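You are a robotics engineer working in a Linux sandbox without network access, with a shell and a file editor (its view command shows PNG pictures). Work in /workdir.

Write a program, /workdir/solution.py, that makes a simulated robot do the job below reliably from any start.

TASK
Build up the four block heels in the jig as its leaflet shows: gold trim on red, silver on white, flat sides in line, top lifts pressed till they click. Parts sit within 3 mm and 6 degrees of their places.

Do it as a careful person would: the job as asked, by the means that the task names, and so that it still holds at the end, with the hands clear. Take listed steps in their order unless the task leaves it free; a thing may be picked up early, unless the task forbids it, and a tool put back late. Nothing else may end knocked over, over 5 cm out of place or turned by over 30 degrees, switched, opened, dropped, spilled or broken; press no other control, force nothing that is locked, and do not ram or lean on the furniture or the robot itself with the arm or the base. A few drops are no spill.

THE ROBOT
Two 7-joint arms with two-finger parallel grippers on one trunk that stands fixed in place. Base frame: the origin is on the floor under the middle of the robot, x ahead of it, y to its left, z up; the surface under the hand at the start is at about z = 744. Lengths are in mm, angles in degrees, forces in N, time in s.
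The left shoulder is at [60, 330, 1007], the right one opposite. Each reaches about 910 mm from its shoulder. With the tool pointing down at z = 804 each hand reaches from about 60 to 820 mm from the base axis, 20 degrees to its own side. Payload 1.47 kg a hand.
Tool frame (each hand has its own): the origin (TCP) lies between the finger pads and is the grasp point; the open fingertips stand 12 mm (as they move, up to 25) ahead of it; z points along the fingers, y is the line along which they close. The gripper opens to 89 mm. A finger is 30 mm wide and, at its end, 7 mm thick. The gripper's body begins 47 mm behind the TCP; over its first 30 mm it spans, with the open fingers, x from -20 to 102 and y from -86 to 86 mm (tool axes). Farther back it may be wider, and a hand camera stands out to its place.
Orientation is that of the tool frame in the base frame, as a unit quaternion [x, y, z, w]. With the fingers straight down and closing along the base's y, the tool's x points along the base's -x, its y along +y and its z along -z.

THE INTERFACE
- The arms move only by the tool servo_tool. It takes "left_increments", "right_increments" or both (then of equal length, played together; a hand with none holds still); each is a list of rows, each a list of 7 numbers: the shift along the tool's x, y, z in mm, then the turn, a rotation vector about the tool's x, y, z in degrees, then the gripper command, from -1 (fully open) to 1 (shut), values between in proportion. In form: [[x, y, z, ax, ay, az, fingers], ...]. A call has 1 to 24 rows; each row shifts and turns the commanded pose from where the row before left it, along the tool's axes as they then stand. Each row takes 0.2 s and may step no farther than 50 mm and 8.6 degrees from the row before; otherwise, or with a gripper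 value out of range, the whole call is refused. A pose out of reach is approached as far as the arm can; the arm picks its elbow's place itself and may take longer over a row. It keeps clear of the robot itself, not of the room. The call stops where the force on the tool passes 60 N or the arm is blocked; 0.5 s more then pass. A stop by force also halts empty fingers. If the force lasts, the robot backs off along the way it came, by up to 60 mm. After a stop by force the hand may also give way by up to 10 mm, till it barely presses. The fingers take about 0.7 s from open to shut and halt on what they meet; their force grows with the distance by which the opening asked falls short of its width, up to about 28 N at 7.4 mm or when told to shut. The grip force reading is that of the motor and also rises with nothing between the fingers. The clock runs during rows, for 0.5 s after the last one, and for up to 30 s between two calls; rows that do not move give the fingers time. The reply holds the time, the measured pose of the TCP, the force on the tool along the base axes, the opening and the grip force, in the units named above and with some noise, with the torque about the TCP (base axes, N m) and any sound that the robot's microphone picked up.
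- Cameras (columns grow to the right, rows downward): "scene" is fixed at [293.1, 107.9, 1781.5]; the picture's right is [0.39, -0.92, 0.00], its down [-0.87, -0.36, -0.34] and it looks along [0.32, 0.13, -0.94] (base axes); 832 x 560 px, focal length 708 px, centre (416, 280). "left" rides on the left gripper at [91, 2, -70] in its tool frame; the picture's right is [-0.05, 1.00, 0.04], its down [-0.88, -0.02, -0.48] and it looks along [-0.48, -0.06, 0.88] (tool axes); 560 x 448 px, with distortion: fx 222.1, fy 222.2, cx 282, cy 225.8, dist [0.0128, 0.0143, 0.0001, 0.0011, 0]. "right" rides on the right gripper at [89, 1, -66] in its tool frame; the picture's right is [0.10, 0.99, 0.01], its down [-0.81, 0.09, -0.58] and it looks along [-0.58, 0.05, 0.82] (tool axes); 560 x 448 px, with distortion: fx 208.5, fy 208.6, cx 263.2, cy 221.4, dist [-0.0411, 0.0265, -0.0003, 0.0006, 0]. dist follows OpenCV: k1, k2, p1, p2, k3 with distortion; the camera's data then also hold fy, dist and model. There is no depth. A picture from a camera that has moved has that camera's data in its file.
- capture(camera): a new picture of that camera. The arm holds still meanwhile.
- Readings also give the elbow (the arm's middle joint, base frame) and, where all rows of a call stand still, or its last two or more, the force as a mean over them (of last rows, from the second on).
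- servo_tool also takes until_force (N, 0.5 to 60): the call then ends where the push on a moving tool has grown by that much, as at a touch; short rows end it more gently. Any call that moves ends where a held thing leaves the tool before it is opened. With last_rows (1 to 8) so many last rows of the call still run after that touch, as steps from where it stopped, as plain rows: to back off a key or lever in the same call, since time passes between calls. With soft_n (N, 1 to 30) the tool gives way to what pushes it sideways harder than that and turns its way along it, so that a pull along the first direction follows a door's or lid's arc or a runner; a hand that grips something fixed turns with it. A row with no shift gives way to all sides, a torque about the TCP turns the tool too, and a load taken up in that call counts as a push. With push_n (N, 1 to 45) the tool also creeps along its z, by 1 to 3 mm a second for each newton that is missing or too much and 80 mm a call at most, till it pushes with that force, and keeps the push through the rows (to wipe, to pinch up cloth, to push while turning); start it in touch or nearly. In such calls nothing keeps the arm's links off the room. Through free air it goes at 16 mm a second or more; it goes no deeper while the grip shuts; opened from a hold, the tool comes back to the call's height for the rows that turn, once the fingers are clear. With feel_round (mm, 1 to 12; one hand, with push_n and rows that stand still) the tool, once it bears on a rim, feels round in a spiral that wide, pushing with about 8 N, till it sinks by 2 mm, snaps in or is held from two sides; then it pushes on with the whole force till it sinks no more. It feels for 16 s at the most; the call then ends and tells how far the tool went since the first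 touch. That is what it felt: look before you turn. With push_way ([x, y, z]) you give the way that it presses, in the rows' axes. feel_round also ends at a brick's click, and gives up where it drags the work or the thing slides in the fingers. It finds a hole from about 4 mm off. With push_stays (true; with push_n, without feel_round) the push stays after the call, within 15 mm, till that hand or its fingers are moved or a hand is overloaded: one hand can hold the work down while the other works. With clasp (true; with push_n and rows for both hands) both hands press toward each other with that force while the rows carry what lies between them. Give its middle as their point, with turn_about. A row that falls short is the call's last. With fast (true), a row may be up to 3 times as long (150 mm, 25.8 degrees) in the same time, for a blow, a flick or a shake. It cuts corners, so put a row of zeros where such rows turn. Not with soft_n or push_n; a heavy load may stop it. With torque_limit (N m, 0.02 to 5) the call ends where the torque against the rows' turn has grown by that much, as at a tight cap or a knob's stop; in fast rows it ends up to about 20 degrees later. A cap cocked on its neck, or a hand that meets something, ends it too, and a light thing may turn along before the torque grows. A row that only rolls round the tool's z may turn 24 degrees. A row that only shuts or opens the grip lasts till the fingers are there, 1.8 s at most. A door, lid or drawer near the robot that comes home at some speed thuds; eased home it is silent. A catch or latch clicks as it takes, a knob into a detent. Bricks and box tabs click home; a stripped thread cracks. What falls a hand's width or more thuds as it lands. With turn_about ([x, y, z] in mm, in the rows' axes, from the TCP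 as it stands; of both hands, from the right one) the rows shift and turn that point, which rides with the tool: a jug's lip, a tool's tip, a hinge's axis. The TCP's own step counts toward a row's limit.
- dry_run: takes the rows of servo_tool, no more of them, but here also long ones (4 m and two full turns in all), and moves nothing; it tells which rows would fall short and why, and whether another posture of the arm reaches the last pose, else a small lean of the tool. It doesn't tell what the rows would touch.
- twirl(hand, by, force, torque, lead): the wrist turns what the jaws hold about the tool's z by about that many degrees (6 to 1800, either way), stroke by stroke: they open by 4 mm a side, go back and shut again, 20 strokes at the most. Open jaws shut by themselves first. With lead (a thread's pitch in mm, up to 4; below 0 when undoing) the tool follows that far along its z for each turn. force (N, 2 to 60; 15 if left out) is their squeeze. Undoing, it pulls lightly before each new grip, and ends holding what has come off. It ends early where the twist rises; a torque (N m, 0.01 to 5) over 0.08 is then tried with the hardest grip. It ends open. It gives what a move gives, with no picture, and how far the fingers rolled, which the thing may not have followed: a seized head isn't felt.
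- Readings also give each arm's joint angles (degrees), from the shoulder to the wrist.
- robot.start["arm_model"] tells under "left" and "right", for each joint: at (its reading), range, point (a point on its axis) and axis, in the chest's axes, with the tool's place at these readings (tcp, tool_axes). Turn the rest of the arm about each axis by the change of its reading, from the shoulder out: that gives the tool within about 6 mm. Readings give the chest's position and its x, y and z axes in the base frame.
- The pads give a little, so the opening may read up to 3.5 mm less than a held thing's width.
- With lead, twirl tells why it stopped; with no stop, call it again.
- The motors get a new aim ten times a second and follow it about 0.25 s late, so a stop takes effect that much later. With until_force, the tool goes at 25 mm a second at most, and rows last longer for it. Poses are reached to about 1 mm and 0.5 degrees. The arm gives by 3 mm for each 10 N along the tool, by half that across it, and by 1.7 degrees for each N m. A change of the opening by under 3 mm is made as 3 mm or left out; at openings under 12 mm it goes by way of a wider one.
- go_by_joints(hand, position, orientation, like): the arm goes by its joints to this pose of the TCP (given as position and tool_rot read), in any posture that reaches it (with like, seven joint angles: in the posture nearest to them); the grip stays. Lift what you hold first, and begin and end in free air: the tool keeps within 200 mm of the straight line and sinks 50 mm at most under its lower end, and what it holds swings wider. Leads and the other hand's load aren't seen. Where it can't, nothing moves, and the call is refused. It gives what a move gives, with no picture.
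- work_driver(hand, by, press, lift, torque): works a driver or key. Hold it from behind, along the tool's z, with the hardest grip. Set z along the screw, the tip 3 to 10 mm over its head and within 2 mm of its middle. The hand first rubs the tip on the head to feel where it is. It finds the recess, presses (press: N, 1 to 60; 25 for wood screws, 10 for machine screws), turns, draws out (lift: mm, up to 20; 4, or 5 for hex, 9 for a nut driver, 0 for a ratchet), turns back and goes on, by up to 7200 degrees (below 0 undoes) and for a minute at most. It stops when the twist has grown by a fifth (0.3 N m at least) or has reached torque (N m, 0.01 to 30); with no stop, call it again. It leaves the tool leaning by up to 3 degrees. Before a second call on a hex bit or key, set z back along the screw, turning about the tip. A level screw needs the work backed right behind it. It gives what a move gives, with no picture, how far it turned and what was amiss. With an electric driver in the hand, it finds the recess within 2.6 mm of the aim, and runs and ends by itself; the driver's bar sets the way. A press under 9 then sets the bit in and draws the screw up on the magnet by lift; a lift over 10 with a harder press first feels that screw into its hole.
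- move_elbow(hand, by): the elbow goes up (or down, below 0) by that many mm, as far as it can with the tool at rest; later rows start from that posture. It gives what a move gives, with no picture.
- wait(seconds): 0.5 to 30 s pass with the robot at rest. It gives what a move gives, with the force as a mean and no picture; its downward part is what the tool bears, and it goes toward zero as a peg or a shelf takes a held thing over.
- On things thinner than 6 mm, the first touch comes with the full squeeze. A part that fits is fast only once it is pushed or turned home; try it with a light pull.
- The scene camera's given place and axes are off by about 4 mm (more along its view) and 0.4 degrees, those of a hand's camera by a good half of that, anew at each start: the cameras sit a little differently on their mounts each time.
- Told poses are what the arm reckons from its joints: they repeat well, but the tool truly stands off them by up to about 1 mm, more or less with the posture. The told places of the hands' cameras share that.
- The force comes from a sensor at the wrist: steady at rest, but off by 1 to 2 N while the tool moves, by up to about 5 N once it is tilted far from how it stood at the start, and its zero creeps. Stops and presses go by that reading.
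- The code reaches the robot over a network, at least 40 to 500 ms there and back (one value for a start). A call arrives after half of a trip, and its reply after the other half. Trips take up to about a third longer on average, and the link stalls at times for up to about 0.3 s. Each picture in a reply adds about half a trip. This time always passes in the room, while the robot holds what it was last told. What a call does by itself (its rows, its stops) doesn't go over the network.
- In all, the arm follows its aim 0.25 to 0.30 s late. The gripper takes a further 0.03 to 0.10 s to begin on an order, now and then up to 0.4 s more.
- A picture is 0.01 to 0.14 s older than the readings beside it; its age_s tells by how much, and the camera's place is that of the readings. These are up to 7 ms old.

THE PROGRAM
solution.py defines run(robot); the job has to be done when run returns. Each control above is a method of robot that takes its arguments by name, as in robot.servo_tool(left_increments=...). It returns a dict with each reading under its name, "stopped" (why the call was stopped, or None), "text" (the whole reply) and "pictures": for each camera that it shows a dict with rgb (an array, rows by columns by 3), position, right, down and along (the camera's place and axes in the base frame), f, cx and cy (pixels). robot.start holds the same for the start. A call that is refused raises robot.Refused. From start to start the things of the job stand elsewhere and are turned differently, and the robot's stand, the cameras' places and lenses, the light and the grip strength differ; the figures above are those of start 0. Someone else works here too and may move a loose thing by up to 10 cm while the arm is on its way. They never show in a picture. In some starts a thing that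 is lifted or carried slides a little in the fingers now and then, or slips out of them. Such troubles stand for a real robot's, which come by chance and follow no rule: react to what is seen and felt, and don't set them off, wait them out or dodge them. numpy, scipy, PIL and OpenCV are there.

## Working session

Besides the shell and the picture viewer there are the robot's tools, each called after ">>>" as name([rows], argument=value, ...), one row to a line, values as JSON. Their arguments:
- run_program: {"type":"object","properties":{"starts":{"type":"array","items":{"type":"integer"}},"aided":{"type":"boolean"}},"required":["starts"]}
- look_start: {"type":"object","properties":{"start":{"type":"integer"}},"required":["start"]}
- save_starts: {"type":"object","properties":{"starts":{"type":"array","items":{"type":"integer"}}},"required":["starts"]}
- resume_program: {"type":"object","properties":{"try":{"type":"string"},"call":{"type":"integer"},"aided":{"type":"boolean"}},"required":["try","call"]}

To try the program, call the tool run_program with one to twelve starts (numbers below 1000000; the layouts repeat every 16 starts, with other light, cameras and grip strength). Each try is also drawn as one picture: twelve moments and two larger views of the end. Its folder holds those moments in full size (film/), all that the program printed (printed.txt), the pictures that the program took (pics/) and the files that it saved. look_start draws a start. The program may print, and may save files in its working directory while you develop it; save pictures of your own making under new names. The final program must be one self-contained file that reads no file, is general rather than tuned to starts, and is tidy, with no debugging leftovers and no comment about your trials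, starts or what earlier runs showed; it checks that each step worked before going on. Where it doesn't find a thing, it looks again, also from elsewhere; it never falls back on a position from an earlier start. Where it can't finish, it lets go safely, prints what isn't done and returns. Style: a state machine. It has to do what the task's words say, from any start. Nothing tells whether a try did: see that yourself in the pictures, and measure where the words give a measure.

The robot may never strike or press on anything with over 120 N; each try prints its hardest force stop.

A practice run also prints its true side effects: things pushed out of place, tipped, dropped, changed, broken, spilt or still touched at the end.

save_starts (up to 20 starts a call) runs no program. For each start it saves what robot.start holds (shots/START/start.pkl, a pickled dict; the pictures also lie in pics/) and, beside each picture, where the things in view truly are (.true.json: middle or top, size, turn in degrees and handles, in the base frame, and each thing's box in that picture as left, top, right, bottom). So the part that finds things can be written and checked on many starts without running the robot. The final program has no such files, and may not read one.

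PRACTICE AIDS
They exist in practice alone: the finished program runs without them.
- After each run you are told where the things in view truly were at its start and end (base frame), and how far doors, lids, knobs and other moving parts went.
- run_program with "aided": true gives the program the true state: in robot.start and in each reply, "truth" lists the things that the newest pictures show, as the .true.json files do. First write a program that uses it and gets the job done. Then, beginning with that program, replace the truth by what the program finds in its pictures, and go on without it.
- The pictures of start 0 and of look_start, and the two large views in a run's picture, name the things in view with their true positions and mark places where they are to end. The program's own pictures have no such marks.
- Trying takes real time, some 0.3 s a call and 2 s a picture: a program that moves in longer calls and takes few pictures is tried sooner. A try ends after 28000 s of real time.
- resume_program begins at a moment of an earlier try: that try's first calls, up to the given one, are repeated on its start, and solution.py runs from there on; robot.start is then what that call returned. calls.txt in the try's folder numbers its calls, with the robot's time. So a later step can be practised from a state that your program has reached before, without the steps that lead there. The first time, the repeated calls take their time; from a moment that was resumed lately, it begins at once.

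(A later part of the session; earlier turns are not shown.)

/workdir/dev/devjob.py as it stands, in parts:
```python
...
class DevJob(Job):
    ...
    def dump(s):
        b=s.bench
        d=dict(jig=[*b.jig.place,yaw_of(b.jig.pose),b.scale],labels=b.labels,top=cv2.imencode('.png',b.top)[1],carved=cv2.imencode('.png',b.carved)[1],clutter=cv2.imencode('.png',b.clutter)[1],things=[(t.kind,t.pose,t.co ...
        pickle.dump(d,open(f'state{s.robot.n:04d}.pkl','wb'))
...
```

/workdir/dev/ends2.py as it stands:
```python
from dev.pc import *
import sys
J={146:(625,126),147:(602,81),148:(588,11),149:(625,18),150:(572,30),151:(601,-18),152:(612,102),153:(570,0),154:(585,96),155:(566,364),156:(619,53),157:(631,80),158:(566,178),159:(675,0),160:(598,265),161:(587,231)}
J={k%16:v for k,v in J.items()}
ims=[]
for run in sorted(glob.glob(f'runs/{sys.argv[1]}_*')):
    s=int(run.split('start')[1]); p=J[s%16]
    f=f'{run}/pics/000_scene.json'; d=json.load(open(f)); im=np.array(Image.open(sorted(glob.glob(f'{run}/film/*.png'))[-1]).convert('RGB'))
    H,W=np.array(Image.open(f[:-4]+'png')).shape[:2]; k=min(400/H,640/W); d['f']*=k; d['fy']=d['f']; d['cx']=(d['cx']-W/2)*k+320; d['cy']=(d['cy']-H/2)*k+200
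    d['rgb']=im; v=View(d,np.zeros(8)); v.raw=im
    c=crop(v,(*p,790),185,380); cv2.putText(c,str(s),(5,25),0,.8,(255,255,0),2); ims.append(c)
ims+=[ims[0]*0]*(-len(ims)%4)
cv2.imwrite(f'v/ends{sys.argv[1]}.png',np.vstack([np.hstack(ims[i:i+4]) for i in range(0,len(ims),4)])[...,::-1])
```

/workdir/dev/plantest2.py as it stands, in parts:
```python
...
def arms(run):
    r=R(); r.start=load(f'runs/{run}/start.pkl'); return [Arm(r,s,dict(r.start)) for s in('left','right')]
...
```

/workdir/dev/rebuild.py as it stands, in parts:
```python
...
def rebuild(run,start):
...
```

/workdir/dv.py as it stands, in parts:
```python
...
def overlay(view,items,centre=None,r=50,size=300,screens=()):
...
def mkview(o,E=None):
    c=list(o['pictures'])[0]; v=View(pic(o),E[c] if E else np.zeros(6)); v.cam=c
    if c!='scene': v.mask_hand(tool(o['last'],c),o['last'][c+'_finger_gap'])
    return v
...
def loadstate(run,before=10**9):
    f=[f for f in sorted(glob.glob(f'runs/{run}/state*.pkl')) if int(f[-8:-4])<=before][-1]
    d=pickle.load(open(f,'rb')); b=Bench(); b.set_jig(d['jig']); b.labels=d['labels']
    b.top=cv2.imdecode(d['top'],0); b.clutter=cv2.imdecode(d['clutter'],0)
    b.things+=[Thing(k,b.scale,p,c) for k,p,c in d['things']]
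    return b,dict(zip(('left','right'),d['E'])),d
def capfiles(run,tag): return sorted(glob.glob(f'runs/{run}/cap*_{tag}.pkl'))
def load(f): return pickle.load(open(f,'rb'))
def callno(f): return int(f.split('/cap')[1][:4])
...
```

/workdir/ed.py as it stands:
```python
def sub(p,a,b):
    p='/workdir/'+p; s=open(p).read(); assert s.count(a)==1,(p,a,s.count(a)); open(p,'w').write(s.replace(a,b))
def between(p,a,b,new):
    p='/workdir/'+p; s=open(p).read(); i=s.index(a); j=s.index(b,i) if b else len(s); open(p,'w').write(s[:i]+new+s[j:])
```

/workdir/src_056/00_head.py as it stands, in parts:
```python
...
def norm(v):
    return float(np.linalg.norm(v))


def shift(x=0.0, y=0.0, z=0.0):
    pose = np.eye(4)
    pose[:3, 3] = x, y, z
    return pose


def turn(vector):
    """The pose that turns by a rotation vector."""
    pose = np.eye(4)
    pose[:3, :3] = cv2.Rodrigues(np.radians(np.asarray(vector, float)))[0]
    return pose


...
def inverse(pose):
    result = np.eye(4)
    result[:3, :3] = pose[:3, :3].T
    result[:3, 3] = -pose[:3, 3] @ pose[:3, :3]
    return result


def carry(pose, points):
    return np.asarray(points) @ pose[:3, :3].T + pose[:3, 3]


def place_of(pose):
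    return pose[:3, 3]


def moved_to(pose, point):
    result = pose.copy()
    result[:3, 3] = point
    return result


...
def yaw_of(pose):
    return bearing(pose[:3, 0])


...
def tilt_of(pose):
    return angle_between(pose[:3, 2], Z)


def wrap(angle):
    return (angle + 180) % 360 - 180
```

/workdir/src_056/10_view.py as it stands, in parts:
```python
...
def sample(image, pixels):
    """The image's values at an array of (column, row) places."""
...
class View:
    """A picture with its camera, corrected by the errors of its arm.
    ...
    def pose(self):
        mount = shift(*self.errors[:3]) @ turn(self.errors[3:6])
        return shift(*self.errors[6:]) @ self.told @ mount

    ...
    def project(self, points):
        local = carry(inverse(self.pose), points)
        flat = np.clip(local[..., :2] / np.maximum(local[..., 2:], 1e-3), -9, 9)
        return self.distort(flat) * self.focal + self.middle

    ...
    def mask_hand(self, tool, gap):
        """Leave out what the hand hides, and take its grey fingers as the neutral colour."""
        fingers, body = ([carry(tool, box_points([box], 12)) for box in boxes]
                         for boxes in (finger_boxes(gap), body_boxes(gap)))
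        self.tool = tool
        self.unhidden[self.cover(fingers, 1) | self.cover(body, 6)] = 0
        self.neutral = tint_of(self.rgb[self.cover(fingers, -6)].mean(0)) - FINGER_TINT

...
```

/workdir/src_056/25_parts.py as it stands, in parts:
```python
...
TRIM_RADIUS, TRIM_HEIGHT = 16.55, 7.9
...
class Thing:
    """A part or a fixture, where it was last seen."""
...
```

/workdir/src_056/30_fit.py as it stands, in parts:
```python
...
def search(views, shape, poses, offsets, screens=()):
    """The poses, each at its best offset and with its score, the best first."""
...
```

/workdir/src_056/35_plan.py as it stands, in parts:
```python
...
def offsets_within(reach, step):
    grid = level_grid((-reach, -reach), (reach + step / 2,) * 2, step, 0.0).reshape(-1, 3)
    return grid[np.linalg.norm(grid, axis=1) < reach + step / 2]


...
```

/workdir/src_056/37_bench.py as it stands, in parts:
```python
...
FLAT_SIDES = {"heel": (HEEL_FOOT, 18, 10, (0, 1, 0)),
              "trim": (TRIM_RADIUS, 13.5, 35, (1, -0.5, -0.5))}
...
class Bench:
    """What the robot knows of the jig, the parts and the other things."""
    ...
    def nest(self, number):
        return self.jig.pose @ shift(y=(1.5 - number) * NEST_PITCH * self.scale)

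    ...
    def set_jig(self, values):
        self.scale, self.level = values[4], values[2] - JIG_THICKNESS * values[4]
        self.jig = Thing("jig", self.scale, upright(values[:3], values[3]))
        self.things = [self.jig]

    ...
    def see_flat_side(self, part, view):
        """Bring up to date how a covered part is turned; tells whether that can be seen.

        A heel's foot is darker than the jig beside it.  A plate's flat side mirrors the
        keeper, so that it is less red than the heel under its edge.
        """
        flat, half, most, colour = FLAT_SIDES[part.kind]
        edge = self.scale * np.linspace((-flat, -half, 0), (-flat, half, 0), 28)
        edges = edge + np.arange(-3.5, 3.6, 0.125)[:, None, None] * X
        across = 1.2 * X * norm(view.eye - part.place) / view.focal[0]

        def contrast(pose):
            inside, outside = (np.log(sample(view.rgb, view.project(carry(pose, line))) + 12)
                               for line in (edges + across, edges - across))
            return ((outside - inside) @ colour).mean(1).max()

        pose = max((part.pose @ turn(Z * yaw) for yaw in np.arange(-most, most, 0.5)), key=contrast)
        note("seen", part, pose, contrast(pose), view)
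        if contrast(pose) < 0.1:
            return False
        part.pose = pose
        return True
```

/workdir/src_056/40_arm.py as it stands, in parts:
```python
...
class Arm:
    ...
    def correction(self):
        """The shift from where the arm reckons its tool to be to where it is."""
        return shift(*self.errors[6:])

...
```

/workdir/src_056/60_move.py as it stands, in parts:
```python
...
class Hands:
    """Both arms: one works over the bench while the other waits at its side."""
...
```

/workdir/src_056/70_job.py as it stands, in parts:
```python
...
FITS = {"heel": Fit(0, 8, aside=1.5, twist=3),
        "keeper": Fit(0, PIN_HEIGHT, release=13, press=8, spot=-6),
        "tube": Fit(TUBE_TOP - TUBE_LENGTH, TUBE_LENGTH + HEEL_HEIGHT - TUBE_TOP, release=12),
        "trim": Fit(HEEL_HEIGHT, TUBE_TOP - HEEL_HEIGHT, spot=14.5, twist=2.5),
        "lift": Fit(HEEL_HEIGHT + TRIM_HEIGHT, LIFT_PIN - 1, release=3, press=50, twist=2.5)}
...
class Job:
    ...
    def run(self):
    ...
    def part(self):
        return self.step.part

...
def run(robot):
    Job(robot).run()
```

View /workdir/v/ends056.png

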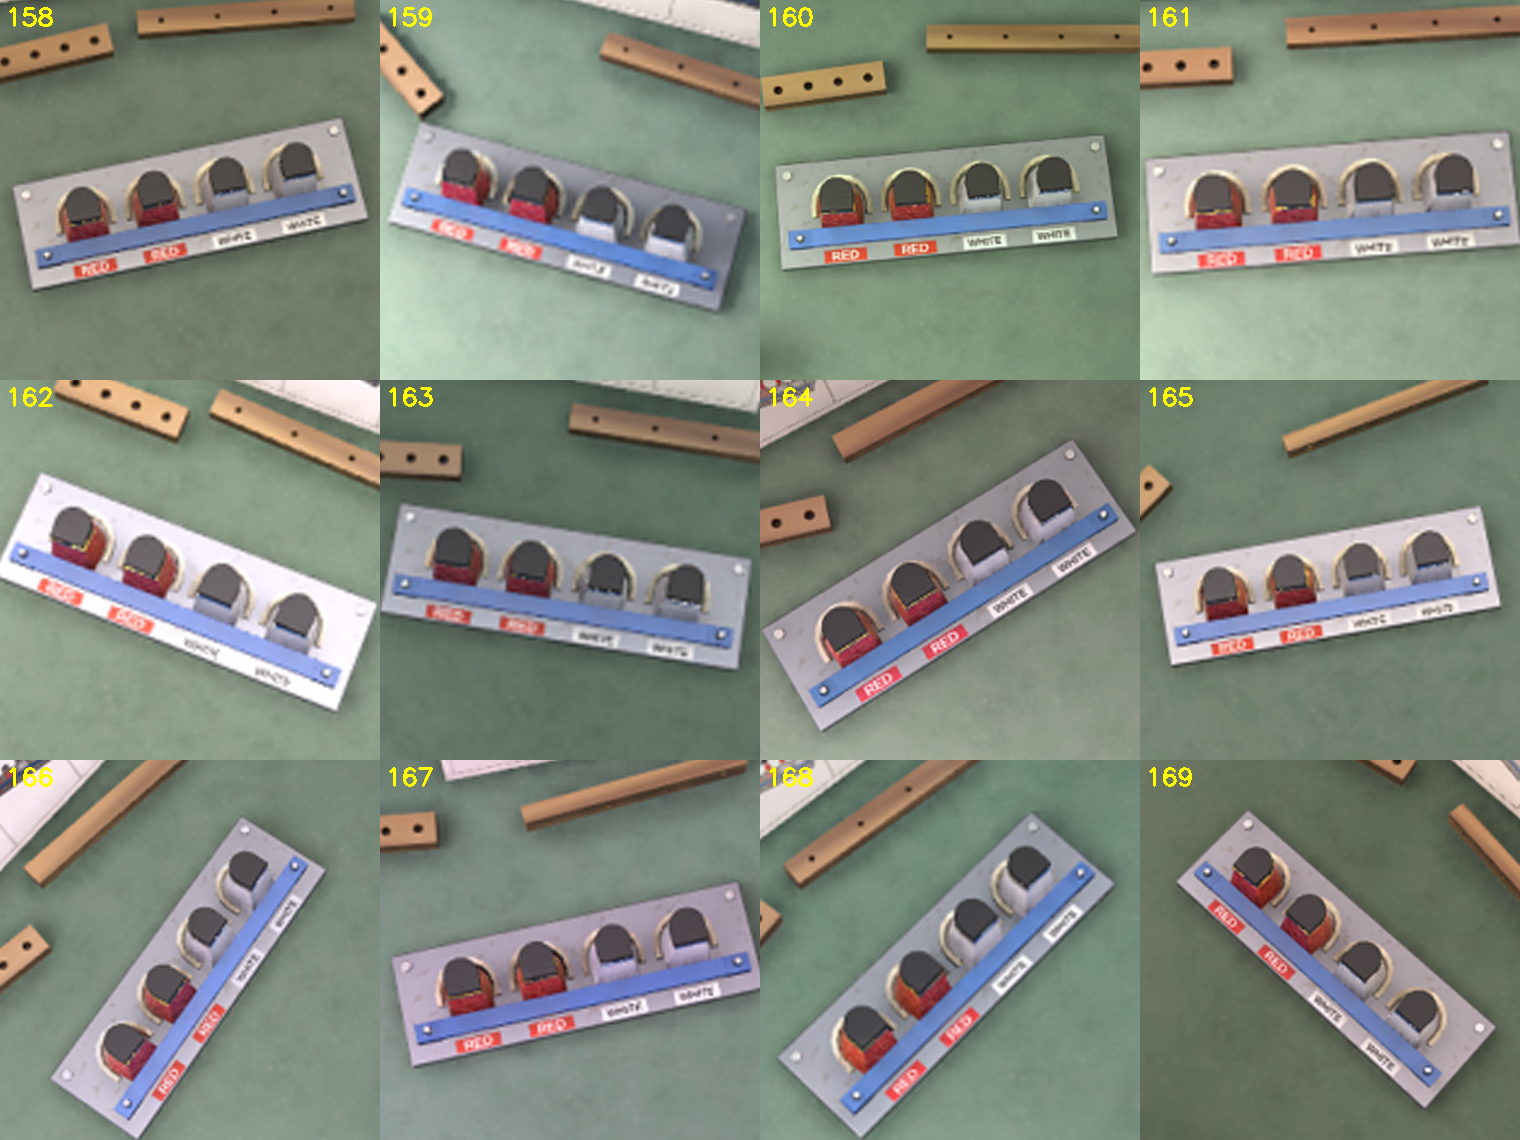

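```bash
cd /workdir; cat dev/pc.py; sed -n '560,775p' runs/056_start164/calls.txt | cut -c1-110 | awk '{printf "%s | ", $0; if (NR%3==0) print ""}' | head -80
```

```text
import json,sys
from dv import *
from PIL import Image
def pview(run,n):
    f=glob.glob(f'runs/{run}/pics/{int(n):03d}_*.json')[0]; d=json.load(open(f)); d['rgb']=np.array(Image.open(f[:-4]+'png').convert('RGB'))
    v=View(d,np.zeros(6)); v.raw=d['rgb']; return v
def crop(v,p,mm=32,size=300):
    r=mm*v.focal[0]/norm(v.eye-np.array(p,float)); c=v.project(np.array(p,float)); k=size/(2*r)
    return cv2.warpAffine(v.raw,np.array([[k,0,-k*(c[0]-r)],[0,k,-k*(c[1]-r)]]),(size,size),flags=cv2.INTER_CUBIC)
if __name__=='__main__':
    run=sys.argv[1]; p=eval(sys.argv[2])
    ims=[crop(pview(run,n),p) for n in sys.argv[3:]]
    while len(ims)%4: ims.append(ims[0]*0)
    cv2.imwrite('v/a.png',np.vstack([np.hstack(ims[i:i+4]) for i in range(0,len(ims),4)])[...,::-1])
560 996.7 s capture | 561 999.7 s go_by_joints | 562 1002.3 s go_by_joints | 
563 1002.3 s capture | 564 1005.2 s go_by_joints | 565 1007.5 s go_by_joints | 
566 1008.4 s go_by_joints | 567 1008.5 s capture | 568 1009.7 s go_by_joints | 
569 1011.3 s go_by_joints | 570 1012.7 s servo_tool | 571 1016.7 s servo_tool | 
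572 1017.8 s servo_tool | 573 1018.8 s servo_tool | 574 1019.7 s servo_tool | 
575 1020.7 s servo_tool | 576 1021.8 s servo_tool | 577 1022.7 s servo_tool | 
578 1023.7 s servo_tool | 579 1024.8 s servo_tool | 580 1025.8 s servo_tool | 
581 1026.8 s servo_tool | 582 1027.8 s servo_tool | 583 1028.8 s servo_tool | 
584 1031.0 s servo_tool | 585 1032.0 s servo_tool | 586 1033.4 s servo_tool | 
587 1033.5 s capture | 588 1037.8 s go_by_joints | 589 1039.6 s go_by_joints | 
590 1042.2 s go_by_joints | 591 1044.8 s go_by_joints | 592 1047.3 s go_by_joints | 
593 1049.2 s go_by_joints | 594 1050.5 s servo_tool | 595 1050.5 s capture | 
596 1053.1 s servo_tool | 597 1053.2 s capture | 598 1054.8 s servo_tool | 
599 1056.0 s servo_tool | 600 1057.1 s servo_tool | 601 1058.3 s servo_tool | 
602 1058.4 s capture | 603 1060.7 s servo_tool | 604 1061.6 s go_by_joints | 
605 1064.1 s go_by_joints | 606 1064.2 s capture | 607 1066.0 s servo_tool | 
608 1066.8 s servo_tool | 609 1067.7 s servo_tool | 610 1069.9 s servo_tool | 
611 1071.1 s servo_tool | 612 1072.5 s servo_tool | 613 1072.5 s capture | 
614 1075.6 s go_by_joints | 615 1078.3 s go_by_joints | 616 1078.4 s capture | 
617 1081.2 s go_by_joints | 618 1083.5 s go_by_joints | 619 1084.4 s go_by_joints | 
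620 1084.5 s capture | 621 1085.6 s go_by_joints | 622 1087.2 s go_by_joints | 
623 1088.4 s servo_tool | 624 1090.2 s servo_tool | 625 1092.2 s servo_tool | 
626 1093.2 s servo_tool | 627 1095.0 s servo_tool | 628 1095.8 s servo_tool | 
629 1096.8 s servo_tool | 630 1097.8 s servo_tool | 631 1099.0 s servo_tool | 
632 1100.6 s servo_tool | 633 1100.7 s capture | 634 1103.7 s go_by_joints | 
635 1106.3 s go_by_joints | 636 1106.4 s capture | 637 1109.2 s go_by_joints | 
638 1111.7 s go_by_joints | 639 1112.7 s servo_tool | 640 1114.5 s servo_tool | 
641 1115.9 s servo_tool | 642 1116.9 s servo_tool | 643 1118.1 s servo_tool | 
644 1118.9 s servo_tool | 645 1119.7 s servo_tool | 646 1120.9 s servo_tool | 
647 1122.3 s servo_tool | 648 1122.4 s capture | 649 1125.4 s go_by_joints | 
650 1127.9 s go_by_joints | 651 1127.9 s capture | 652 1130.7 s go_by_joints | 
653 1132.9 s go_by_joints | 654 1133.8 s go_by_joints | 655 1133.9 s capture | 
656 1135.0 s go_by_joints | 657 1136.5 s go_by_joints | 658 1137.7 s servo_tool | 
659 1139.5 s servo_tool | 660 1141.5 s servo_tool | 661 1142.5 s servo_tool | 
662 1143.7 s servo_tool | 663 1144.5 s servo_tool | 664 1145.5 s servo_tool | 
665 1146.7 s servo_tool | 666 1148.3 s servo_tool | 667 1148.4 s capture | 
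668 1151.4 s go_by_joints | 669 1153.9 s go_by_joints | 670 1154.0 s capture | 
671 1157.0 s go_by_joints | 672 1159.6 s go_by_joints | 673 1160.8 s servo_tool | 
674 1162.6 s servo_tool | 675 1164.0 s servo_tool | 676 1165.0 s servo_tool | 
677 1166.2 s servo_tool | 678 1167.0 s servo_tool | 679 1168.1 s servo_tool | 
680 1169.3 s servo_tool | 681 1170.7 s servo_tool | 682 1170.8 s capture | 
683 1173.8 s go_by_joints | 684 1176.3 s go_by_joints | 685 1176.3 s capture | 
686 1179.1 s go_by_joints | 687 1181.4 s go_by_joints | 688 1182.3 s go_by_joints | 
689 1182.3 s capture | 690 1183.6 s go_by_joints | 691 1185.1 s go_by_joints | 
692 1186.5 s servo_tool | 693 1190.5 s servo_tool | 694 1191.5 s servo_tool | 
695 1192.5 s servo_tool | 696 1193.5 s servo_tool | 697 1194.5 s servo_tool | 
698 1195.5 s servo_tool | 699 1196.5 s servo_tool | 700 1197.5 s servo_tool | 
701 1198.6 s servo_tool | 702 1199.5 s servo_tool | 703 1200.5 s servo_tool | 
704 1201.6 s servo_tool | 705 1202.6 s servo_tool | 706 1205.0 s servo_tool | 
707 1206.0 s servo_tool | 708 1207.4 s servo_tool | 709 1207.4 s capture | 
710 1213.1 s go_by_joints | 711 1214.1 s servo_tool | 712 1214.2 s capture | 
713 1216.8 s servo_tool | 714 1216.8 s capture | 715 1218.4 s servo_tool | 
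716 1219.6 s servo_tool | 717 1220.6 s servo_tool | 718 1221.8 s servo_tool | 
719 1221.9 s capture | 720 1224.1 s servo_tool | 721 1226.8 s go_by_joints | 
722 1226.8 s capture | 723 1228.7 s servo_tool | 724 1229.5 s servo_tool | 
725 1230.3 s servo_tool | 726 1232.5 s servo_tool | 727 1233.7 s servo_tool | 
728 1235.1 s servo_tool | 729 1235.2 s capture | 730 1238.2 s go_by_joints | 
731 1240.7 s go_by_joints | 732 1240.8 s capture | 733 1243.8 s go_by_joints | 
734 1246.4 s go_by_joints | 735 1247.5 s servo_tool | 736 1249.3 s servo_tool | 
737 1250.7 s servo_tool | 738 1251.7 s servo_tool | 739 1252.9 s servo_tool | 
740 1253.7 s servo_tool | 741 1254.5 s servo_tool | 742 1255.7 s servo_tool | 
743 1257.1 s servo_tool | 744 1257.2 s capture | 745 1260.2 s go_by_joints | 
746 1262.7 s go_by_joints | 747 1262.8 s capture | 748 1265.6 s go_by_joints | 
749 1268.0 s go_by_joints | 750 1268.9 s go_by_joints | 751 1268.9 s capture | 
752 1270.7 s go_by_joints | 753 1272.1 s servo_tool | 754 1276.2 s servo_tool | 
755 1277.2 s servo_tool | 756 1278.2 s servo_tool | 757 1279.2 s servo_tool | 
758 1280.2 s servo_tool | 759 1281.2 s servo_tool | 760 1282.2 s servo_tool | 
761 1283.2 s servo_tool | 762 1284.2 s servo_tool | 763 1285.3 s servo_tool | 
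764 1286.2 s servo_tool | 765 1287.3 s servo_tool | 766 1289.5 s servo_tool | 
767 1290.5 s servo_tool | 768 1291.9 s servo_tool | 769 1291.9 s capture | 
770 1293.2 s go_by_joints | 771 1295.8 s go_by_joints | 772 1298.4 s go_by_joints | 
```

```bash
cd /workdir && ls shots | tr '\n' ' ' | cut -c1-400; ls runs/056_start164/pics | grep png | tail -34 | tr '\n' ' '; cat dev/heelcov3.py; cat dev/heelcov.py | head -40
```

```text
0 1 10 100 101 102 103 104 105 106 107 108 109 11 110 111 112 113 114 115 116 117 118 119 12 120 121 122 123 124 125 126 127 128 129 13 130 131 132 133 134 135 136 137 138 139 14 140 141 142 143 144 145 146 147 148 149 15 150 151 152 153 154 155 156 157 16 17 18 19 2 20 21 22 23 24 25 26 27 28 29 3 30 31 32 33 34 35 36 37 38 39 4 40 41 42 43 44 45 46 47 48 49 5 50 51 52 53 54 55 6 7 8 9 
595_left.png 601_left.png 609_left.png 612_left.png 616_left.png 636_left.png 645_right.png 647_right.png 652_right.png 656_right.png 663_right.png 666_right.png 670_right.png 683_right.png 687_right.png 699_right.png 702_right.png 706_right.png 718_right.png 721_right.png 734_right.png 737_right.png 741_right.png 761_right.png 764_right.png 766_right.png 771_right.png 775_right.png 782_right.png 785_right.png 797_right.png 800_right.png 804_right.png 823_right.png from dev.heelcov2 import *
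TR={122:(-88,-88,-89,-90),123:(-85,-85,-86,-85),124:(-92,-92,-93,-92),125:(-95,-95,-92,-95),126:(-94,-91,-91,-92),127:(-88,-87,-86,-86),128:(-87,-89,-88,-88),129:(-88,-88,-88,-91),130:(-82,-82,-77,-86),131:(-85,-87,-86,-83),132:(-89,-89,-88,-90),133:(-91,-92,-92,-92)}
src=open('dev/endcalc.py').read(); exec(src[src.index('D={'):src.index('for s,')])
TR.update({s:[n[2] for n in v[1:]] for s,v in D.items()})
def cases():
    for s,t in sorted(TR.items()):
        run=f"03{8+(s>121)}_start{s}"; last={k:(b,n,v,e) for b,k,n,v,e in frontviews(run)}
        for k,(b,n,v,e) in last.items(): stack(b,k); yield s,k,b,v,t[k]+90-yaw_of(b.jig.pose)
if __name__=='__main__':
  E=[]
  for s,k,b,v,t in cases():
    r=[]
    for seed,yaws in ((0,(0,)),(t+6,(0,)),(t-6,(0,)),(t+6,(0,-5,5)),(t-6,(0,-5,5))):
        h=Thing('heel',b.scale,b.nest(k)@turn(Z*seed)); got=[]; dv.note=lambda *a: got.append(a)
        b.see_again(h,[v],4,yaws); r.append(wrap(yaw_of(got[0][2])-yaw_of(b.jig.pose))-t)
    E.append((s,k,t,*r))
  E=np.array(E)
  for name,m in (('red',E[:,1]<2),('white',E[:,1]>1)): print(name,m.sum(),'mean',E[m,3:].mean(0),'sd',E[m,3:].std(0),'>3',(abs(E[m,3:])>3).sum(0),'max',abs(E[m,3:]).max(0))
  print(E[abs(E[:,2])>2.4].round(1))
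import dv,collections
from dv import *
S=[]
for run in sys.argv[2:]:
    b,E,d=loadstate(run); kp=b.all_of('keeper')
    for f in capfiles(run,'trim?-c*')+capfiles(run,'lift?-c*'):
        o=load(f); v=None; T=o.get('truth',[])
        for k in range(4):
            c=place_of(b.nest(k)); here=[t for t in T if norm((t['centre']-c)[:2])<5 and t['centre'][2]<c[2]+66]
            t=[t for t in here if 'block heel' in t['name']]
            if not t or not any('trim' in x['name'] for x in here): continue
            v=v or mkview(o,E); e=carry(inverse(b.nest(k)),v.eye)
            if norm(e)>240: continue
            b.things=[b.jig,*kp,Thing('trim',b.scale,b.nest(k)@shift(z=44*b.scale))]+[Thing('lift',b.scale,b.nest(k)@shift(z=52*b.scale))]*any('lift' in x['name'] for x in here)
            r=[]
            for seed in (-5,5):
                h=Thing('heel',b.scale,upright(c,t[0]['yaw']+90+seed)); got=[]; dv.note=lambda *a: got.append(a)
                b.see_again(h,[v],2,range(-8,9,2)); r+=[wrap(yaw_of(got[0][2])-t[0]['yaw']-90),got[0][3]]
            S.append((f,k,b.labels[k]=='red',bearing(e),v.shows(v.project(h.corners)).mean(),*r))
pickle.dump(S,open(f'dev/heelcov{sys.argv[1]}.pkl','wb'))
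```

>>> save_starts(starts=[159,161,164])

```text
shots/159: start.pkl, pics/000_scene.true.json, pics/000_right.true.json, pics/000_left.true.json
shots/161: start.pkl, pics/000_scene.true.json, pics/000_right.true.json, pics/000_left.true.json
shots/164: start.pkl, pics/000_scene.true.json, pics/000_right.true.json, pics/000_left.true.json
```

```bash
cd /workdir && cat dev/heelcov2.py | head -30; cat > dev/r164.py <<'E'
from dev.rebuild import *
import os
def bench(run):
    s=int(run.split('start')[1]); f=f'dev/cal_/full_{run}.pkl'
    if not os.path.exists(f):
        b,H,vs,raw=rebuild(run,s); pickle.dump(([*b.jig.place,yaw_of(b.jig.pose),b.scale],[a.errors for a in H.arms],[(t.kind,t.pose,t.colour) for t in b.things[1:]]),open(f,'wb'))
    j,E,T=load(f); b=Bench(); b.set_jig(j); r=R(); r.start=load(f'shots/{s}/start.pkl'); H=Hands(r,b); b.first=[Thing(k,b.scale,p,c) for k,p,c in T]
    for a,e in zip(H.arms,E): a.errors[:]=e
    def view(n,gap):
        f=glob.glob(f'runs/{run}/pics/{n:03d}_*.json')[0]; a=H.arms['right' in f]; d=json.load(open(f)); d['rgb']=np.array(Image.open(f[:-4]+'png').convert('RGB'))
        v=View(d,a.errors); v.raw=d['rgb']; v.mask_hand(a.correction@v.told@inverse(a.camera),gap); return v
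    return b,H,view
if __name__=='__main__':
    b,H,view=bench('056_start164'); ims=[]
    for k,n in ((2,670),(2,706),(2,741),(3,804)):
        v=view(n,44); h=Thing('heel',b.scale,b.nest(k)); got=[]; dv.note=lambda *a: got.append(a)
        b.see_flat_side(h,v); print(n,wrap(yaw_of(got[0][2])-yaw_of(b.jig.pose)),got[0][3],carry(inverse(b.nest(k)),v.eye))
        ims.append(overlay(v,[],carry(b.nest(k),(-24,0,0)),40,380))
    cv2.imwrite('v/a.png',np.hstack(ims)[...,::-1])
E
python3 -m dev.r164
```

```text
from dev.bottles import *
def frontviews(run):
    """the see_trim pictures of a final run"""
    d,b=get(run); r=R(); r.start=load(f"shots/{run.split('start')[1]}/start.pkl"); A=Hands(r,b).arms
    for f in sorted(glob.glob(f'runs/{run}/pics/*.json')):
        n=int(f.split('/')[-1][:3]); j=json.load(open(f))
        for k in range(4):
            a=A['right' in f]; e=carry(inverse(b.nest(k)),np.array(j['position']))
            if n>300 and e[0]<0 and abs(e[1])<45 and e[2]<200:
                v=pview(run,n); v.mask_hand(v.told@inverse(a.camera),42); t=inverse(b.nest(k))@v.tool
                if tilt_of(t)<165 and abs(carry(t,Z*65)[1])<8 and abs(carry(t,Z*65)[0]-50)<25: yield b,k,n,v,e
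def stack(b,k): b.things=[b.jig,Thing('keeper',b.scale,b.jig.pose@shift(PIN_X*b.scale)),Thing('trim',b.scale,b.nest(k)@shift(z=44*b.scale)),Thing('lift',b.scale,b.nest(k)@shift(z=52*b.scale))]
if __name__=='__main__':
  ims=[]
  for run in sys.argv[1:]:
    for b,k,n,v,e in frontviews(run):
        stack(b,k); h=Thing('heel',b.scale,b.nest(k)); got=[]; dv.note=lambda *a: got.append(a)
        b.see_again(h,[v],4,(0,)); y=wrap(yaw_of(got[0][2])-yaw_of(b.jig.pose))
        im=crop(v,place_of(b.nest(k))+(-15,0,28),36,176).copy(); cv2.putText(im,f'{run[9:]}.{k+1} {n} {y:.1f}/{got[0][3]:.2f}',(2,172),0,.42,(255,255,0)); ims.append(im)
  print(e)
  while len(ims)%7: ims.append(ims[0]*0)
  cv2.imwrite('v/a.png',np.vstack([np.hstack(ims[i:i+7]) for i in range(0,len(ims),7)])[...,::-1])
670 -10.0 0.1416750124522618 [-18.96  -2.79 166.81]
706 8.5 0.13754517691476004 [-19.27  -2.48 167.22]
741 -0.5 0.08943702493395124 [-18.56  -2.1  166.81]
804 1.5 0.18354700292859757 [-19.59  -2.58 166.72]
```

View /workdir/v/a.png

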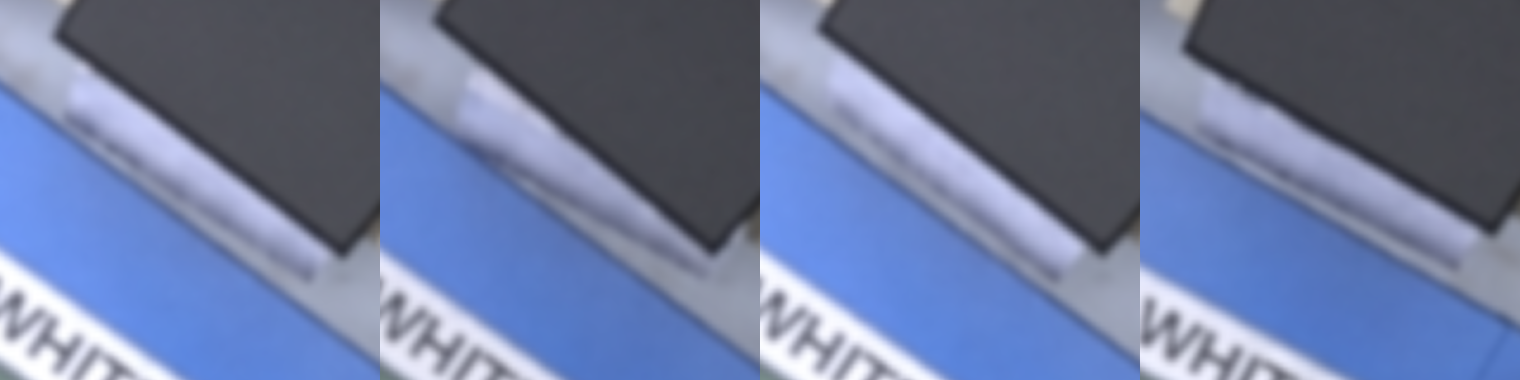

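```bash
cd /workdir; cat > dev/flat7.py <<'E'
from dev.r164 import *
from dev.endcalc56 import D
def grid(b,k,v):
    flat,half,most,colour=FLAT_SIDES['heel']; P=b.nest(k)
    edge=b.scale*np.linspace((-flat,-half,0),(-flat,half,0),28); edges=edge+np.arange(-3.5,3.6,0.125)[:,None,None]*X
    across=1.2*X*norm(v.eye-place_of(P))/v.focal[0]
    return np.array([[np.log(sample(v.rgb,v.project(carry(P@turn(Z*y),l)))+12)[...,1] for l in (edges+across,edges-across)] for y in np.arange(-most,most,.5)],np.float16)
def isheel(b,k,v):
    e=carry(inverse(b.nest(k)),v.eye); return -40<e[0]<-8 and abs(e[1])<14 and 150<e[2]<185 and abs(tilt_of(v.tool)-172)<1.5
S=[]
for s in list(D)[int(sys.argv[1])::2]:
    run=f'056_start{s}'
    if not os.path.exists(f'shots/{s}'): continue
    b,H,view=bench(run); last={}
    for f in sorted(glob.glob(f'runs/{run}/pics/*.json')):
        n=int(f.split('/')[-1][:3])
        if n<300: continue
        p=np.array(json.load(open(f))['position'])
        for k in range(4):
            e=carry(inverse(b.nest(k)),p)
            if -45<e[0]<-4 and abs(e[1])<18 and 148<e[2]<188:
                v=view(n,44)
                if isheel(b,k,v): last.setdefault(k,[]).append((n,v))
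    for k,L in last.items():
        for n,v in L: S.append((f'{s}/{n}',k,D[s][k+1][2]+90-yaw_of(b.jig.pose) if n==L[-1][0] else np.nan,carry(inverse(b.nest(k)),v.eye)[0]/b.scale,grid(b,k,v)))
for run in sorted(glob.glob('runs/04[2-59]*')+glob.glob('runs/05[015]*'))[int(sys.argv[1])::2]:
    run=run[5:]
    if not glob.glob(f'runs/{run}/state*'): continue
    b,E,d=loadstate(run); E={k:np.append(e,np.zeros(8-len(e))) for k,e in E.items()}
    for f in capfiles(run,'lift?-check_line'):
        o=load(f); k=int(f.split('lift')[1][0])-1; v=mkview(o,E)
        if not isheel(b,k,v): continue
        t=[t for t in o.get('truth',[]) if 'block heel' in t['name'] and norm((t['centre']-place_of(b.nest(k)))[:2])<6]
        S.append((f'{run}/{callno(f)}',k,wrap(t[0]['yaw']+90-yaw_of(b.jig.pose)) if t else np.nan,carry(inverse(b.nest(k)),v.eye)[0]/b.scale,grid(b,k,v)))
pickle.dump(S,open(f'dev/flat7_{sys.argv[1]}.pkl','wb')); print(len(S))
E
echo ok
```

```text
ok
```

>>> save_starts(starts=[158,160,162,163,165,166,167,168,169])

```text
shots/158: start.pkl, pics/000_scene.true.json, pics/000_right.true.json, pics/000_left.true.json
shots/160: start.pkl, pics/000_scene.true.json, pics/000_right.true.json, pics/000_left.true.json
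shots/162: start.pkl, pics/000_scene.true.json, pics/000_right.true.json, pics/000_left.true.json
shots/163: start.pkl, pics/000_scene.true.json, pics/000_right.true.json, pics/000_left.true.json
shots/165: start.pkl, pics/000_scene.true.json, pics/000_right.true.json, pics/000_left.true.json
shots/166: start.pkl, pics/000_scene.true.json, pics/000_right.true.json, pics/000_left.true.json
shots/167: start.pkl, pics/000_scene.true.json, pics/000_right.true.json, pics/000_left.true.json
shots/168: start.pkl, pics/000_scene.true.json, pics/000_right.true.json, pics/000_left.true.json
shots/169: start.pkl, pics/000_scene.true.json, pics/000_right.true.json, pics/000_left.true.json
```

```bash
cd /workdir && (python3 -m dev.flat7 0 & python3 -m dev.flat7 1; wait); cat > dev/flat8.py <<'E'
import pickle,numpy as np
np.set_printoptions(precision=2,suppress=True,linewidth=170)
S=sum((pickle.load(open(f'dev/flat7_{k}.pkl','rb')) for k in (0,1)),[]); ys=np.arange(-10,10,.5)
T=np.array([s[2] for s in S]); K=np.array([s[1] for s in S]); print(len(S),np.isfinite(T).sum(),'eye',np.percentile([s[3] for s in S],[0,10,50,90,100]))
for name,f in dict(mean=lambda d:d.mean(-1),median=lambda d:np.median(d,-1),trim=lambda d:np.sort(d,-1)[...,:20].mean(-1),low=lambda d:np.sort(d,-1)[...,:14].mean(-1)).items():
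    R=[]
    for s in S:
        g=np.float32(s[4]); c=f(g[:,1]-g[:,0]).max(1); R.append((ys[c.argmax()],c.max()))
    R=np.array(R); e=R[:,0]-T
    for col,m in (('red',K<2),('white',K>1)): print(name,col,'sd %.2f max %.1f'%(np.nanstd(e[m]),np.nanmax(abs(e[m]))),'contrast',np.percentile(R[m,1],[0,5,20,50]))
    print('   ',[(s[0],round(float(s[2]),1),float(r[0]),round(float(r[1]),2)) for s,r,x in zip(S,R,e) if abs(x)>2.2 or s[0].startswith('164/6') or s[0].startswith('164/7')])
g=np.float32([s for s in S if s[0]=='164/670'][0][4]); d=g[0,1]-g[0,0]; print(d.mean(1).argmax(),d[d.mean(1).argmax()])
E
python3 dev/flat8.py
```

```text
0
0Traceback (most recent call last):
  File "/workdir/dev/flat8.py", line 4, in <module>
    T=np.array([s[2] for s in S]); K=np.array([s[1] for s in S]); print(len(S),np.isfinite(T).sum(),'eye',np.percentile([s[3] for s in S],[0,10,50,90,100]))
                                                                                                          ~~~~~~~~~~~~~^^^^^^^^^^^^^^^^^^^^^^^^^^^^^^^^^^^^
    return _quantile_unchecked(
        a, q, axis, out, overwrite_input, method, keepdims, weights)
    return _ureduce(a,
                    func=_quantile_ureduce_func,
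    ...<5 lines>...
                    overwrite_input=overwrite_input,
                    method=method)
    r = func(a, **kwargs)
    result = _quantile(arr,
                       quantiles=q,
    ...<2 lines>...
                       out=out,
                       weights=wgt)
    slices_having_nans = np.isnan(arr[-1, ...])
                                  ~~~^^^^^^^^^
IndexError: index -1 is out of bounds for axis 0 with size 0
```

```bash
cd /workdir && cat > dev/t.py <<'E'
from dev.r164 import *
b,H,view=bench('056_start164')
for n in (670,804,663,666): v=view(n,44); print(tilt_of(v.tool),carry(inverse(b.nest(2)),v.eye))
E
python3 -m dev.t; ls runs/045_start123 | grep cap | tail -8
```

```text
170.08705198141038 [-18.96  -2.79 166.81]
169.95252432437877 [-19.59 -79.69 166.72]
163.16856064759875 [112.72  -4.02 164.27]
159.94898076030796 [-83.4  -10.41 163.61]
cap0524_left_lift4-approach.pkl
cap0526_left_lift4-approach.pkl
cap0531_left_lift4-grip.pkl
cap0534_left_lift4-carry_over.pkl
cap0541_left_lift4-check.pkl
cap0544_left_lift4-check_line.pkl
cap0548_left_lift4-check_line.pkl
cap0563_left_lift4-check.pkl
```

```bash
cd /workdir && sed -i 's/abs(tilt_of(v.tool)-172)<1.5/abs(tilt_of(v.tool)-170)<6/' dev/flat7.py && (python3 -m dev.flat7 0 & python3 -m dev.flat7 1; wait); python3 dev/flat8.py
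```

```text
51
52
103 101 eye [-33.64 -31.78 -25.35 -21.55 -16.82]
mean red sd 0.39 max 1.3 contrast [0.54 0.64 0.8  0.98]
mean white sd 0.45 max 1.7 contrast [0.09 0.11 0.23 0.47]
    [('164/616', 0.3, 0.0, 1.04), ('164/670', nan, -10.0, 0.14), ('164/706', nan, 8.5, 0.14), ('164/741', -0.7, -0.5, 0.09)]
median red sd 0.52 max 1.3 contrast [0.56 0.65 0.82 0.99]
median white sd 0.56 max 1.5 contrast [0.09 0.11 0.23 0.47]
    [('164/616', 0.3, 0.0, 1.04), ('164/670', nan, 3.0, 0.12), ('164/706', nan, 8.5, 0.17), ('164/741', -0.7, -0.5, 0.09)]
trim red sd 0.37 max 1.3 contrast [0.51 0.6  0.75 0.94]
trim white sd 0.44 max 1.2 contrast [0.07 0.08 0.21 0.45]
    [('164/616', 0.3, 0.0, 1.01), ('164/670', nan, 2.5, 0.08), ('164/706', nan, 8.5, 0.11), ('164/741', -0.7, -1.0, 0.07)]
low red sd 0.41 max 1.3 contrast [0.48 0.58 0.73 0.93]
low white sd 0.45 max 1.2 contrast [0.06 0.07 0.19 0.44]
    [('164/616', 0.3, 0.0, 1.0), ('164/670', nan, 2.0, 0.07), ('164/706', nan, 8.5, 0.08), ('164/741', -0.7, -1.0, 0.06)]
56 [ 0.09  0.   -0.1  -0.16 -0.2  -0.22 -0.21 -0.18 -0.16 -0.12 -0.09 -0.08 -0.07 -0.05 -0.03 -0.01  0.    0.02  0.05  0.13  0.23  0.37  0.57  0.69  0.88  0.9   0.89  0.83]
```

```bash
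cd /workdir; cat > dev/flat9.py <<'E'
from dev.r164 import *
from dev.endcalc56 import D
ys=np.arange(-35,35,.5)
def measure(b,k,v,lyaw):
    flat,half,most,colour=FLAT_SIDES['trim']; L=Thing('lift',b.scale,b.nest(k)@shift(z=FITS['lift'].seat*b.scale)@turn(Z*lyaw))
    _,fh=search([v],L.shape,[L.pose@turn(Z*y) for y in (-8,-4,0,4,8)],offsets_within(7,.5))[0]; P=moved_to(b.nest(k),place_of(fh)-Z*TRIM_HEIGHT*b.scale)
    edge=b.scale*np.linspace((-flat,-half,0),(-flat,half,0),28); edges=edge+np.arange(-3.5,3.6,0.125)[:,None,None]*X
    across=1.2*X*norm(v.eye-place_of(P))/v.focal[0]
    g=np.array([[np.log(sample(v.rgb,v.project(carry(P@turn(Z*y),l)))+12)@colour for l in (edges+across,edges-across)] for y in ys]); d=g[:,1]-g[:,0]; r=[]
    for n in (28,21):
        c=np.sort(d,-1)[...,:n].mean(-1).max(1); r+=[ys[c.argmax()],c.max()]
    return r
near=lambda e:-130<e[0]<-45 and abs(e[1])<35 and e[2]<200
S=[]
for s in list(D)[int(sys.argv[1])::2]:
    run=f'056_start{s}'; b,H,view=bench(run); fs=sorted(glob.glob(f'runs/{run}/pics/*.json')); ns=[int(f.split('/')[-1][:3]) for f in fs]
    for name,k,t,*_ in sum((load(f'dev/flat7_{i}.pkl') for i in (0,1)),[]):
        if name.startswith(f'{s}/') and np.isfinite(t):
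            n=ns[ns.index(int(name[4:]))-1]; v=view(n,44); j=yaw_of(b.jig.pose)
            S.append((f'{s}/{n}',k,D[s][k+1][5]+90-j,*measure(b,k,v,0)))
for run in sorted(glob.glob('runs/03[5-7]*')+glob.glob('runs/04[0-59]*')+glob.glob('runs/05[015]*'))[int(sys.argv[1])::2]:
    run=run[5:]
    if not glob.glob(f'runs/{run}/state*'): continue
    b,E,d=loadstate(run); E={k:np.append(e,np.zeros(8-len(e))) for k,e in E.items()}
    for f in capfiles(run,'lift?-check*'):
        o=load(f); k=int(f.split('lift')[1][0])-1; v=mkview(o,E)
        if not near(carry(inverse(b.nest(k)),v.eye)) or tilt_of(v.tool)>168: continue
        t=[[t for t in o.get('truth',[]) if nm in t['name'] and norm((t['centre']-place_of(b.nest(k)))[:2])<6] for nm in ('trim','lift')]
        if all(t): y=[wrap(q[0]['yaw']+90-yaw_of(b.jig.pose)) for q in t]; S.append((f'{run}/{callno(f)}',k,y[0],*measure(b,k,v,y[1])))
pickle.dump(S,open(f'dev/flat9_{sys.argv[1]}.pkl','wb'))
E
(python3 -m dev.flat9 0 & python3 -m dev.flat9 1; wait); python3 - <<'E'
import pickle,numpy as np
np.set_printoptions(precision=2,suppress=True,linewidth=170)
S=sum((pickle.load(open(f'dev/flat9_{k}.pkl','rb')) for k in (0,1)),[]); A=np.array([s[1:] for s in S])
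for c in (2,4):
  for nm,m in (('gold',A[:,0]<2),('silver',A[:,0]>1)):
    e=A[m,c]-A[m,1]; print(c,nm,m.sum(),'sd %.2f max %.1f'%(e.std(),abs(e).max()),np.percentile(A[m,c+1],[0,2,5,20,50]))
for s,a in zip(S,A):
    if max(abs(a[2]-a[1]),abs(a[4]-a[1]))>2.5 or abs(a[1])>5 or a[5]<.11: print(s[0],a)
E
cat runs/056_start161/calls.txt | sed -n '50,110p' | awk '{printf "%s %s %s| ", $1,$2,substr($4,1,3)}'; ls runs/056_start161/pics | grep png | sed -n '20,50p' | tr '\n' ' '
```

```text
2 gold 92 sd 0.72 max 3.9 [0.23 0.26 0.3  0.35 0.41]
2 silver 81 sd 0.44 max 1.2 [0.04 0.14 0.14 0.18 0.24]
4 gold 92 sd 0.75 max 2.9 [0.19 0.22 0.24 0.29 0.35]
4 silver 81 sd 0.56 max 1.8 [0.04 0.12 0.13 0.18 0.23]
035_start101/533 [2.   5.9  6.   0.16 6.   0.16]
035_start63/422 [  0.   -10.6  -10.     0.4  -10.     0.31]
035_start63/530 [1.  8.4 8.  0.4 8.  0.3]
035_start63/723 [ 3.   -7.6  -7.5   0.21 -7.    0.19]
035_start67/417 [ 0.   -8.87 -8.5   0.44 -8.5   0.39]
035_start67/492 [ 1.   -6.87 -7.    0.42 -7.    0.37]
035_start67/677 [ 3.   10.13 10.    0.16 10.    0.14]
045_start123/389 [  0.   -17.9  -14.     0.34 -15.     0.27]
035_start66/601 [ 2.   21.08 21.5   0.14 22.5   0.11]
035_start66/616 [2.   5.08 4.5  0.15 4.5  0.13]
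035_start66/620 [2.   5.08 4.5  0.04 4.5  0.04]
035_start66/635 [2.   5.08 5.   0.14 4.5  0.13]
035_start72/484 [ 1.   -6.76 -7.    0.4  -7.    0.34]
50 78.1 ser| 51 82.1 ser| 52 83.2 ser| 53 115.4 go_| 54 117.6 ser| 55 117.7 cap| 56 120.4 ser| 57 120.5 cap| 58 122.2 ser| 59 123.4 ser| 60 124.5 ser| 61 125.7 ser| 62 125.8 cap| 63 128.1 ser| 64 129.7 go_| 65 130.5 ser| 66 130.6 cap| 67 133.3 ser| 68 134.3 go_| 69 135.2 ser| 70 135.2 cap| 71 137.9 ser| 72 139.0 go_| 73 139.8 ser| 74 139.9 cap| 75 142.6 ser| 76 145.7 go_| 77 148.7 ser| 78 149.9 ser| 79 151.4 ser| 80 152.8 ser| 81 152.9 cap| 82 155.7 go_| 83 156.8 ser| 84 156.8 cap| 85 159.5 ser| 86 159.6 cap| 87 161.2 ser| 88 162.5 ser| 89 163.5 ser| 90 165.4 ser| 91 165.4 cap| 92 168.0 ser| 93 170.4 ser| 94 173.3 go_| 95 175.8 go_| 96 175.9 cap| 97 179.0 go_| 98 179.1 cap| 99 182.2 go_| 100 182.3 cap| 101 205.1 go_| 102 206.5 ser| 103 206.6 cap| 104 209.3 ser| 105 209.4 cap| 106 211.0 ser| 107 212.3 ser| 108 213.4 ser| 109 215.2 ser| 110 215.2 cap| 055_left.png 059_left.png 069_left.png 071_left.png 077_left.png 082_left.png 086_left.png 091_left.png 099_left.png 103_left.png 105_left.png 111_left.png 117_left.png 119_left.png 121_left.png 125_left.png 127_left.png 132_left.png 137_left.png 146_left.png 153_left.png 156_left.png 158_left.png 164_left.png 168_left.png 177_left.png 180_left.png 182_left.png 188_left.png 194_left.png 203_left.png 
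```

```bash
cd /workdir && cat > /tmp/e.py <<'E'
from ed import *
B='src/37_bench.py'
sub(B,'''            return ((outside - inside) @ colour).mean(1).max()
''','''            return np.sort((outside - inside) @ colour)[:, :21].mean(1).max()
''')
sub(B,'if contrast(pose) < 0.1:','if contrast(pose) < (0.05 if part.kind == "heel" else 0.09):')
sub(B,'''        keeper, so that it is less red than the heel under its edge.
''','''        keeper, so that it is less red than the heel under its edge.  The clearest quarter
        of a line does not count, since it may cross some other edge.
''')
E
PYTHONPATH=$PYTHONPATH:. python3 /tmp/e.py
cat > dev/t.py <<'E'
from dev.r164 import *
b,H,view=bench('056_start161'); ims=[]
for n in (77,82,86,99,105,111,132,137):
    v=view(n,41); im=overlay(v,[],carry(v.tool,Z*25),75,380); cv2.putText(im,str(n),(5,25),0,.8,(255,255,0),2); ims.append(im); print(n,place_of(v.tool),round(tilt_of(v.tool)))
cv2.imwrite('v/a.png',np.vstack([np.hstack(ims[:4]),np.hstack(ims[4:])])[...,::-1])
print([(t.place,round(yaw_of(t.pose))) for t in b.first if t.kind=='heel'])
E
python3 -m dev.t
```

```text
77 [588.7  555.29 797.15] 180
82 [582.92 345.07 855.05] 179
86 [582.92 345.27 855.55] 179
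99 [583.27 535.92 879.51] 180
105 [583.8  539.95 824.75] 180
111 [584.38 539.51 797.86] 180
132 [584.81 541.11 796.99] 180
137 [584.09 344.82 855.83] 180
[(array([ 545.66, -121.86,  745.71]), -6), (array([589.05, 555.15, 745.84]), 30), (array([434.74, -20.08, 745.62]), -64)]
```

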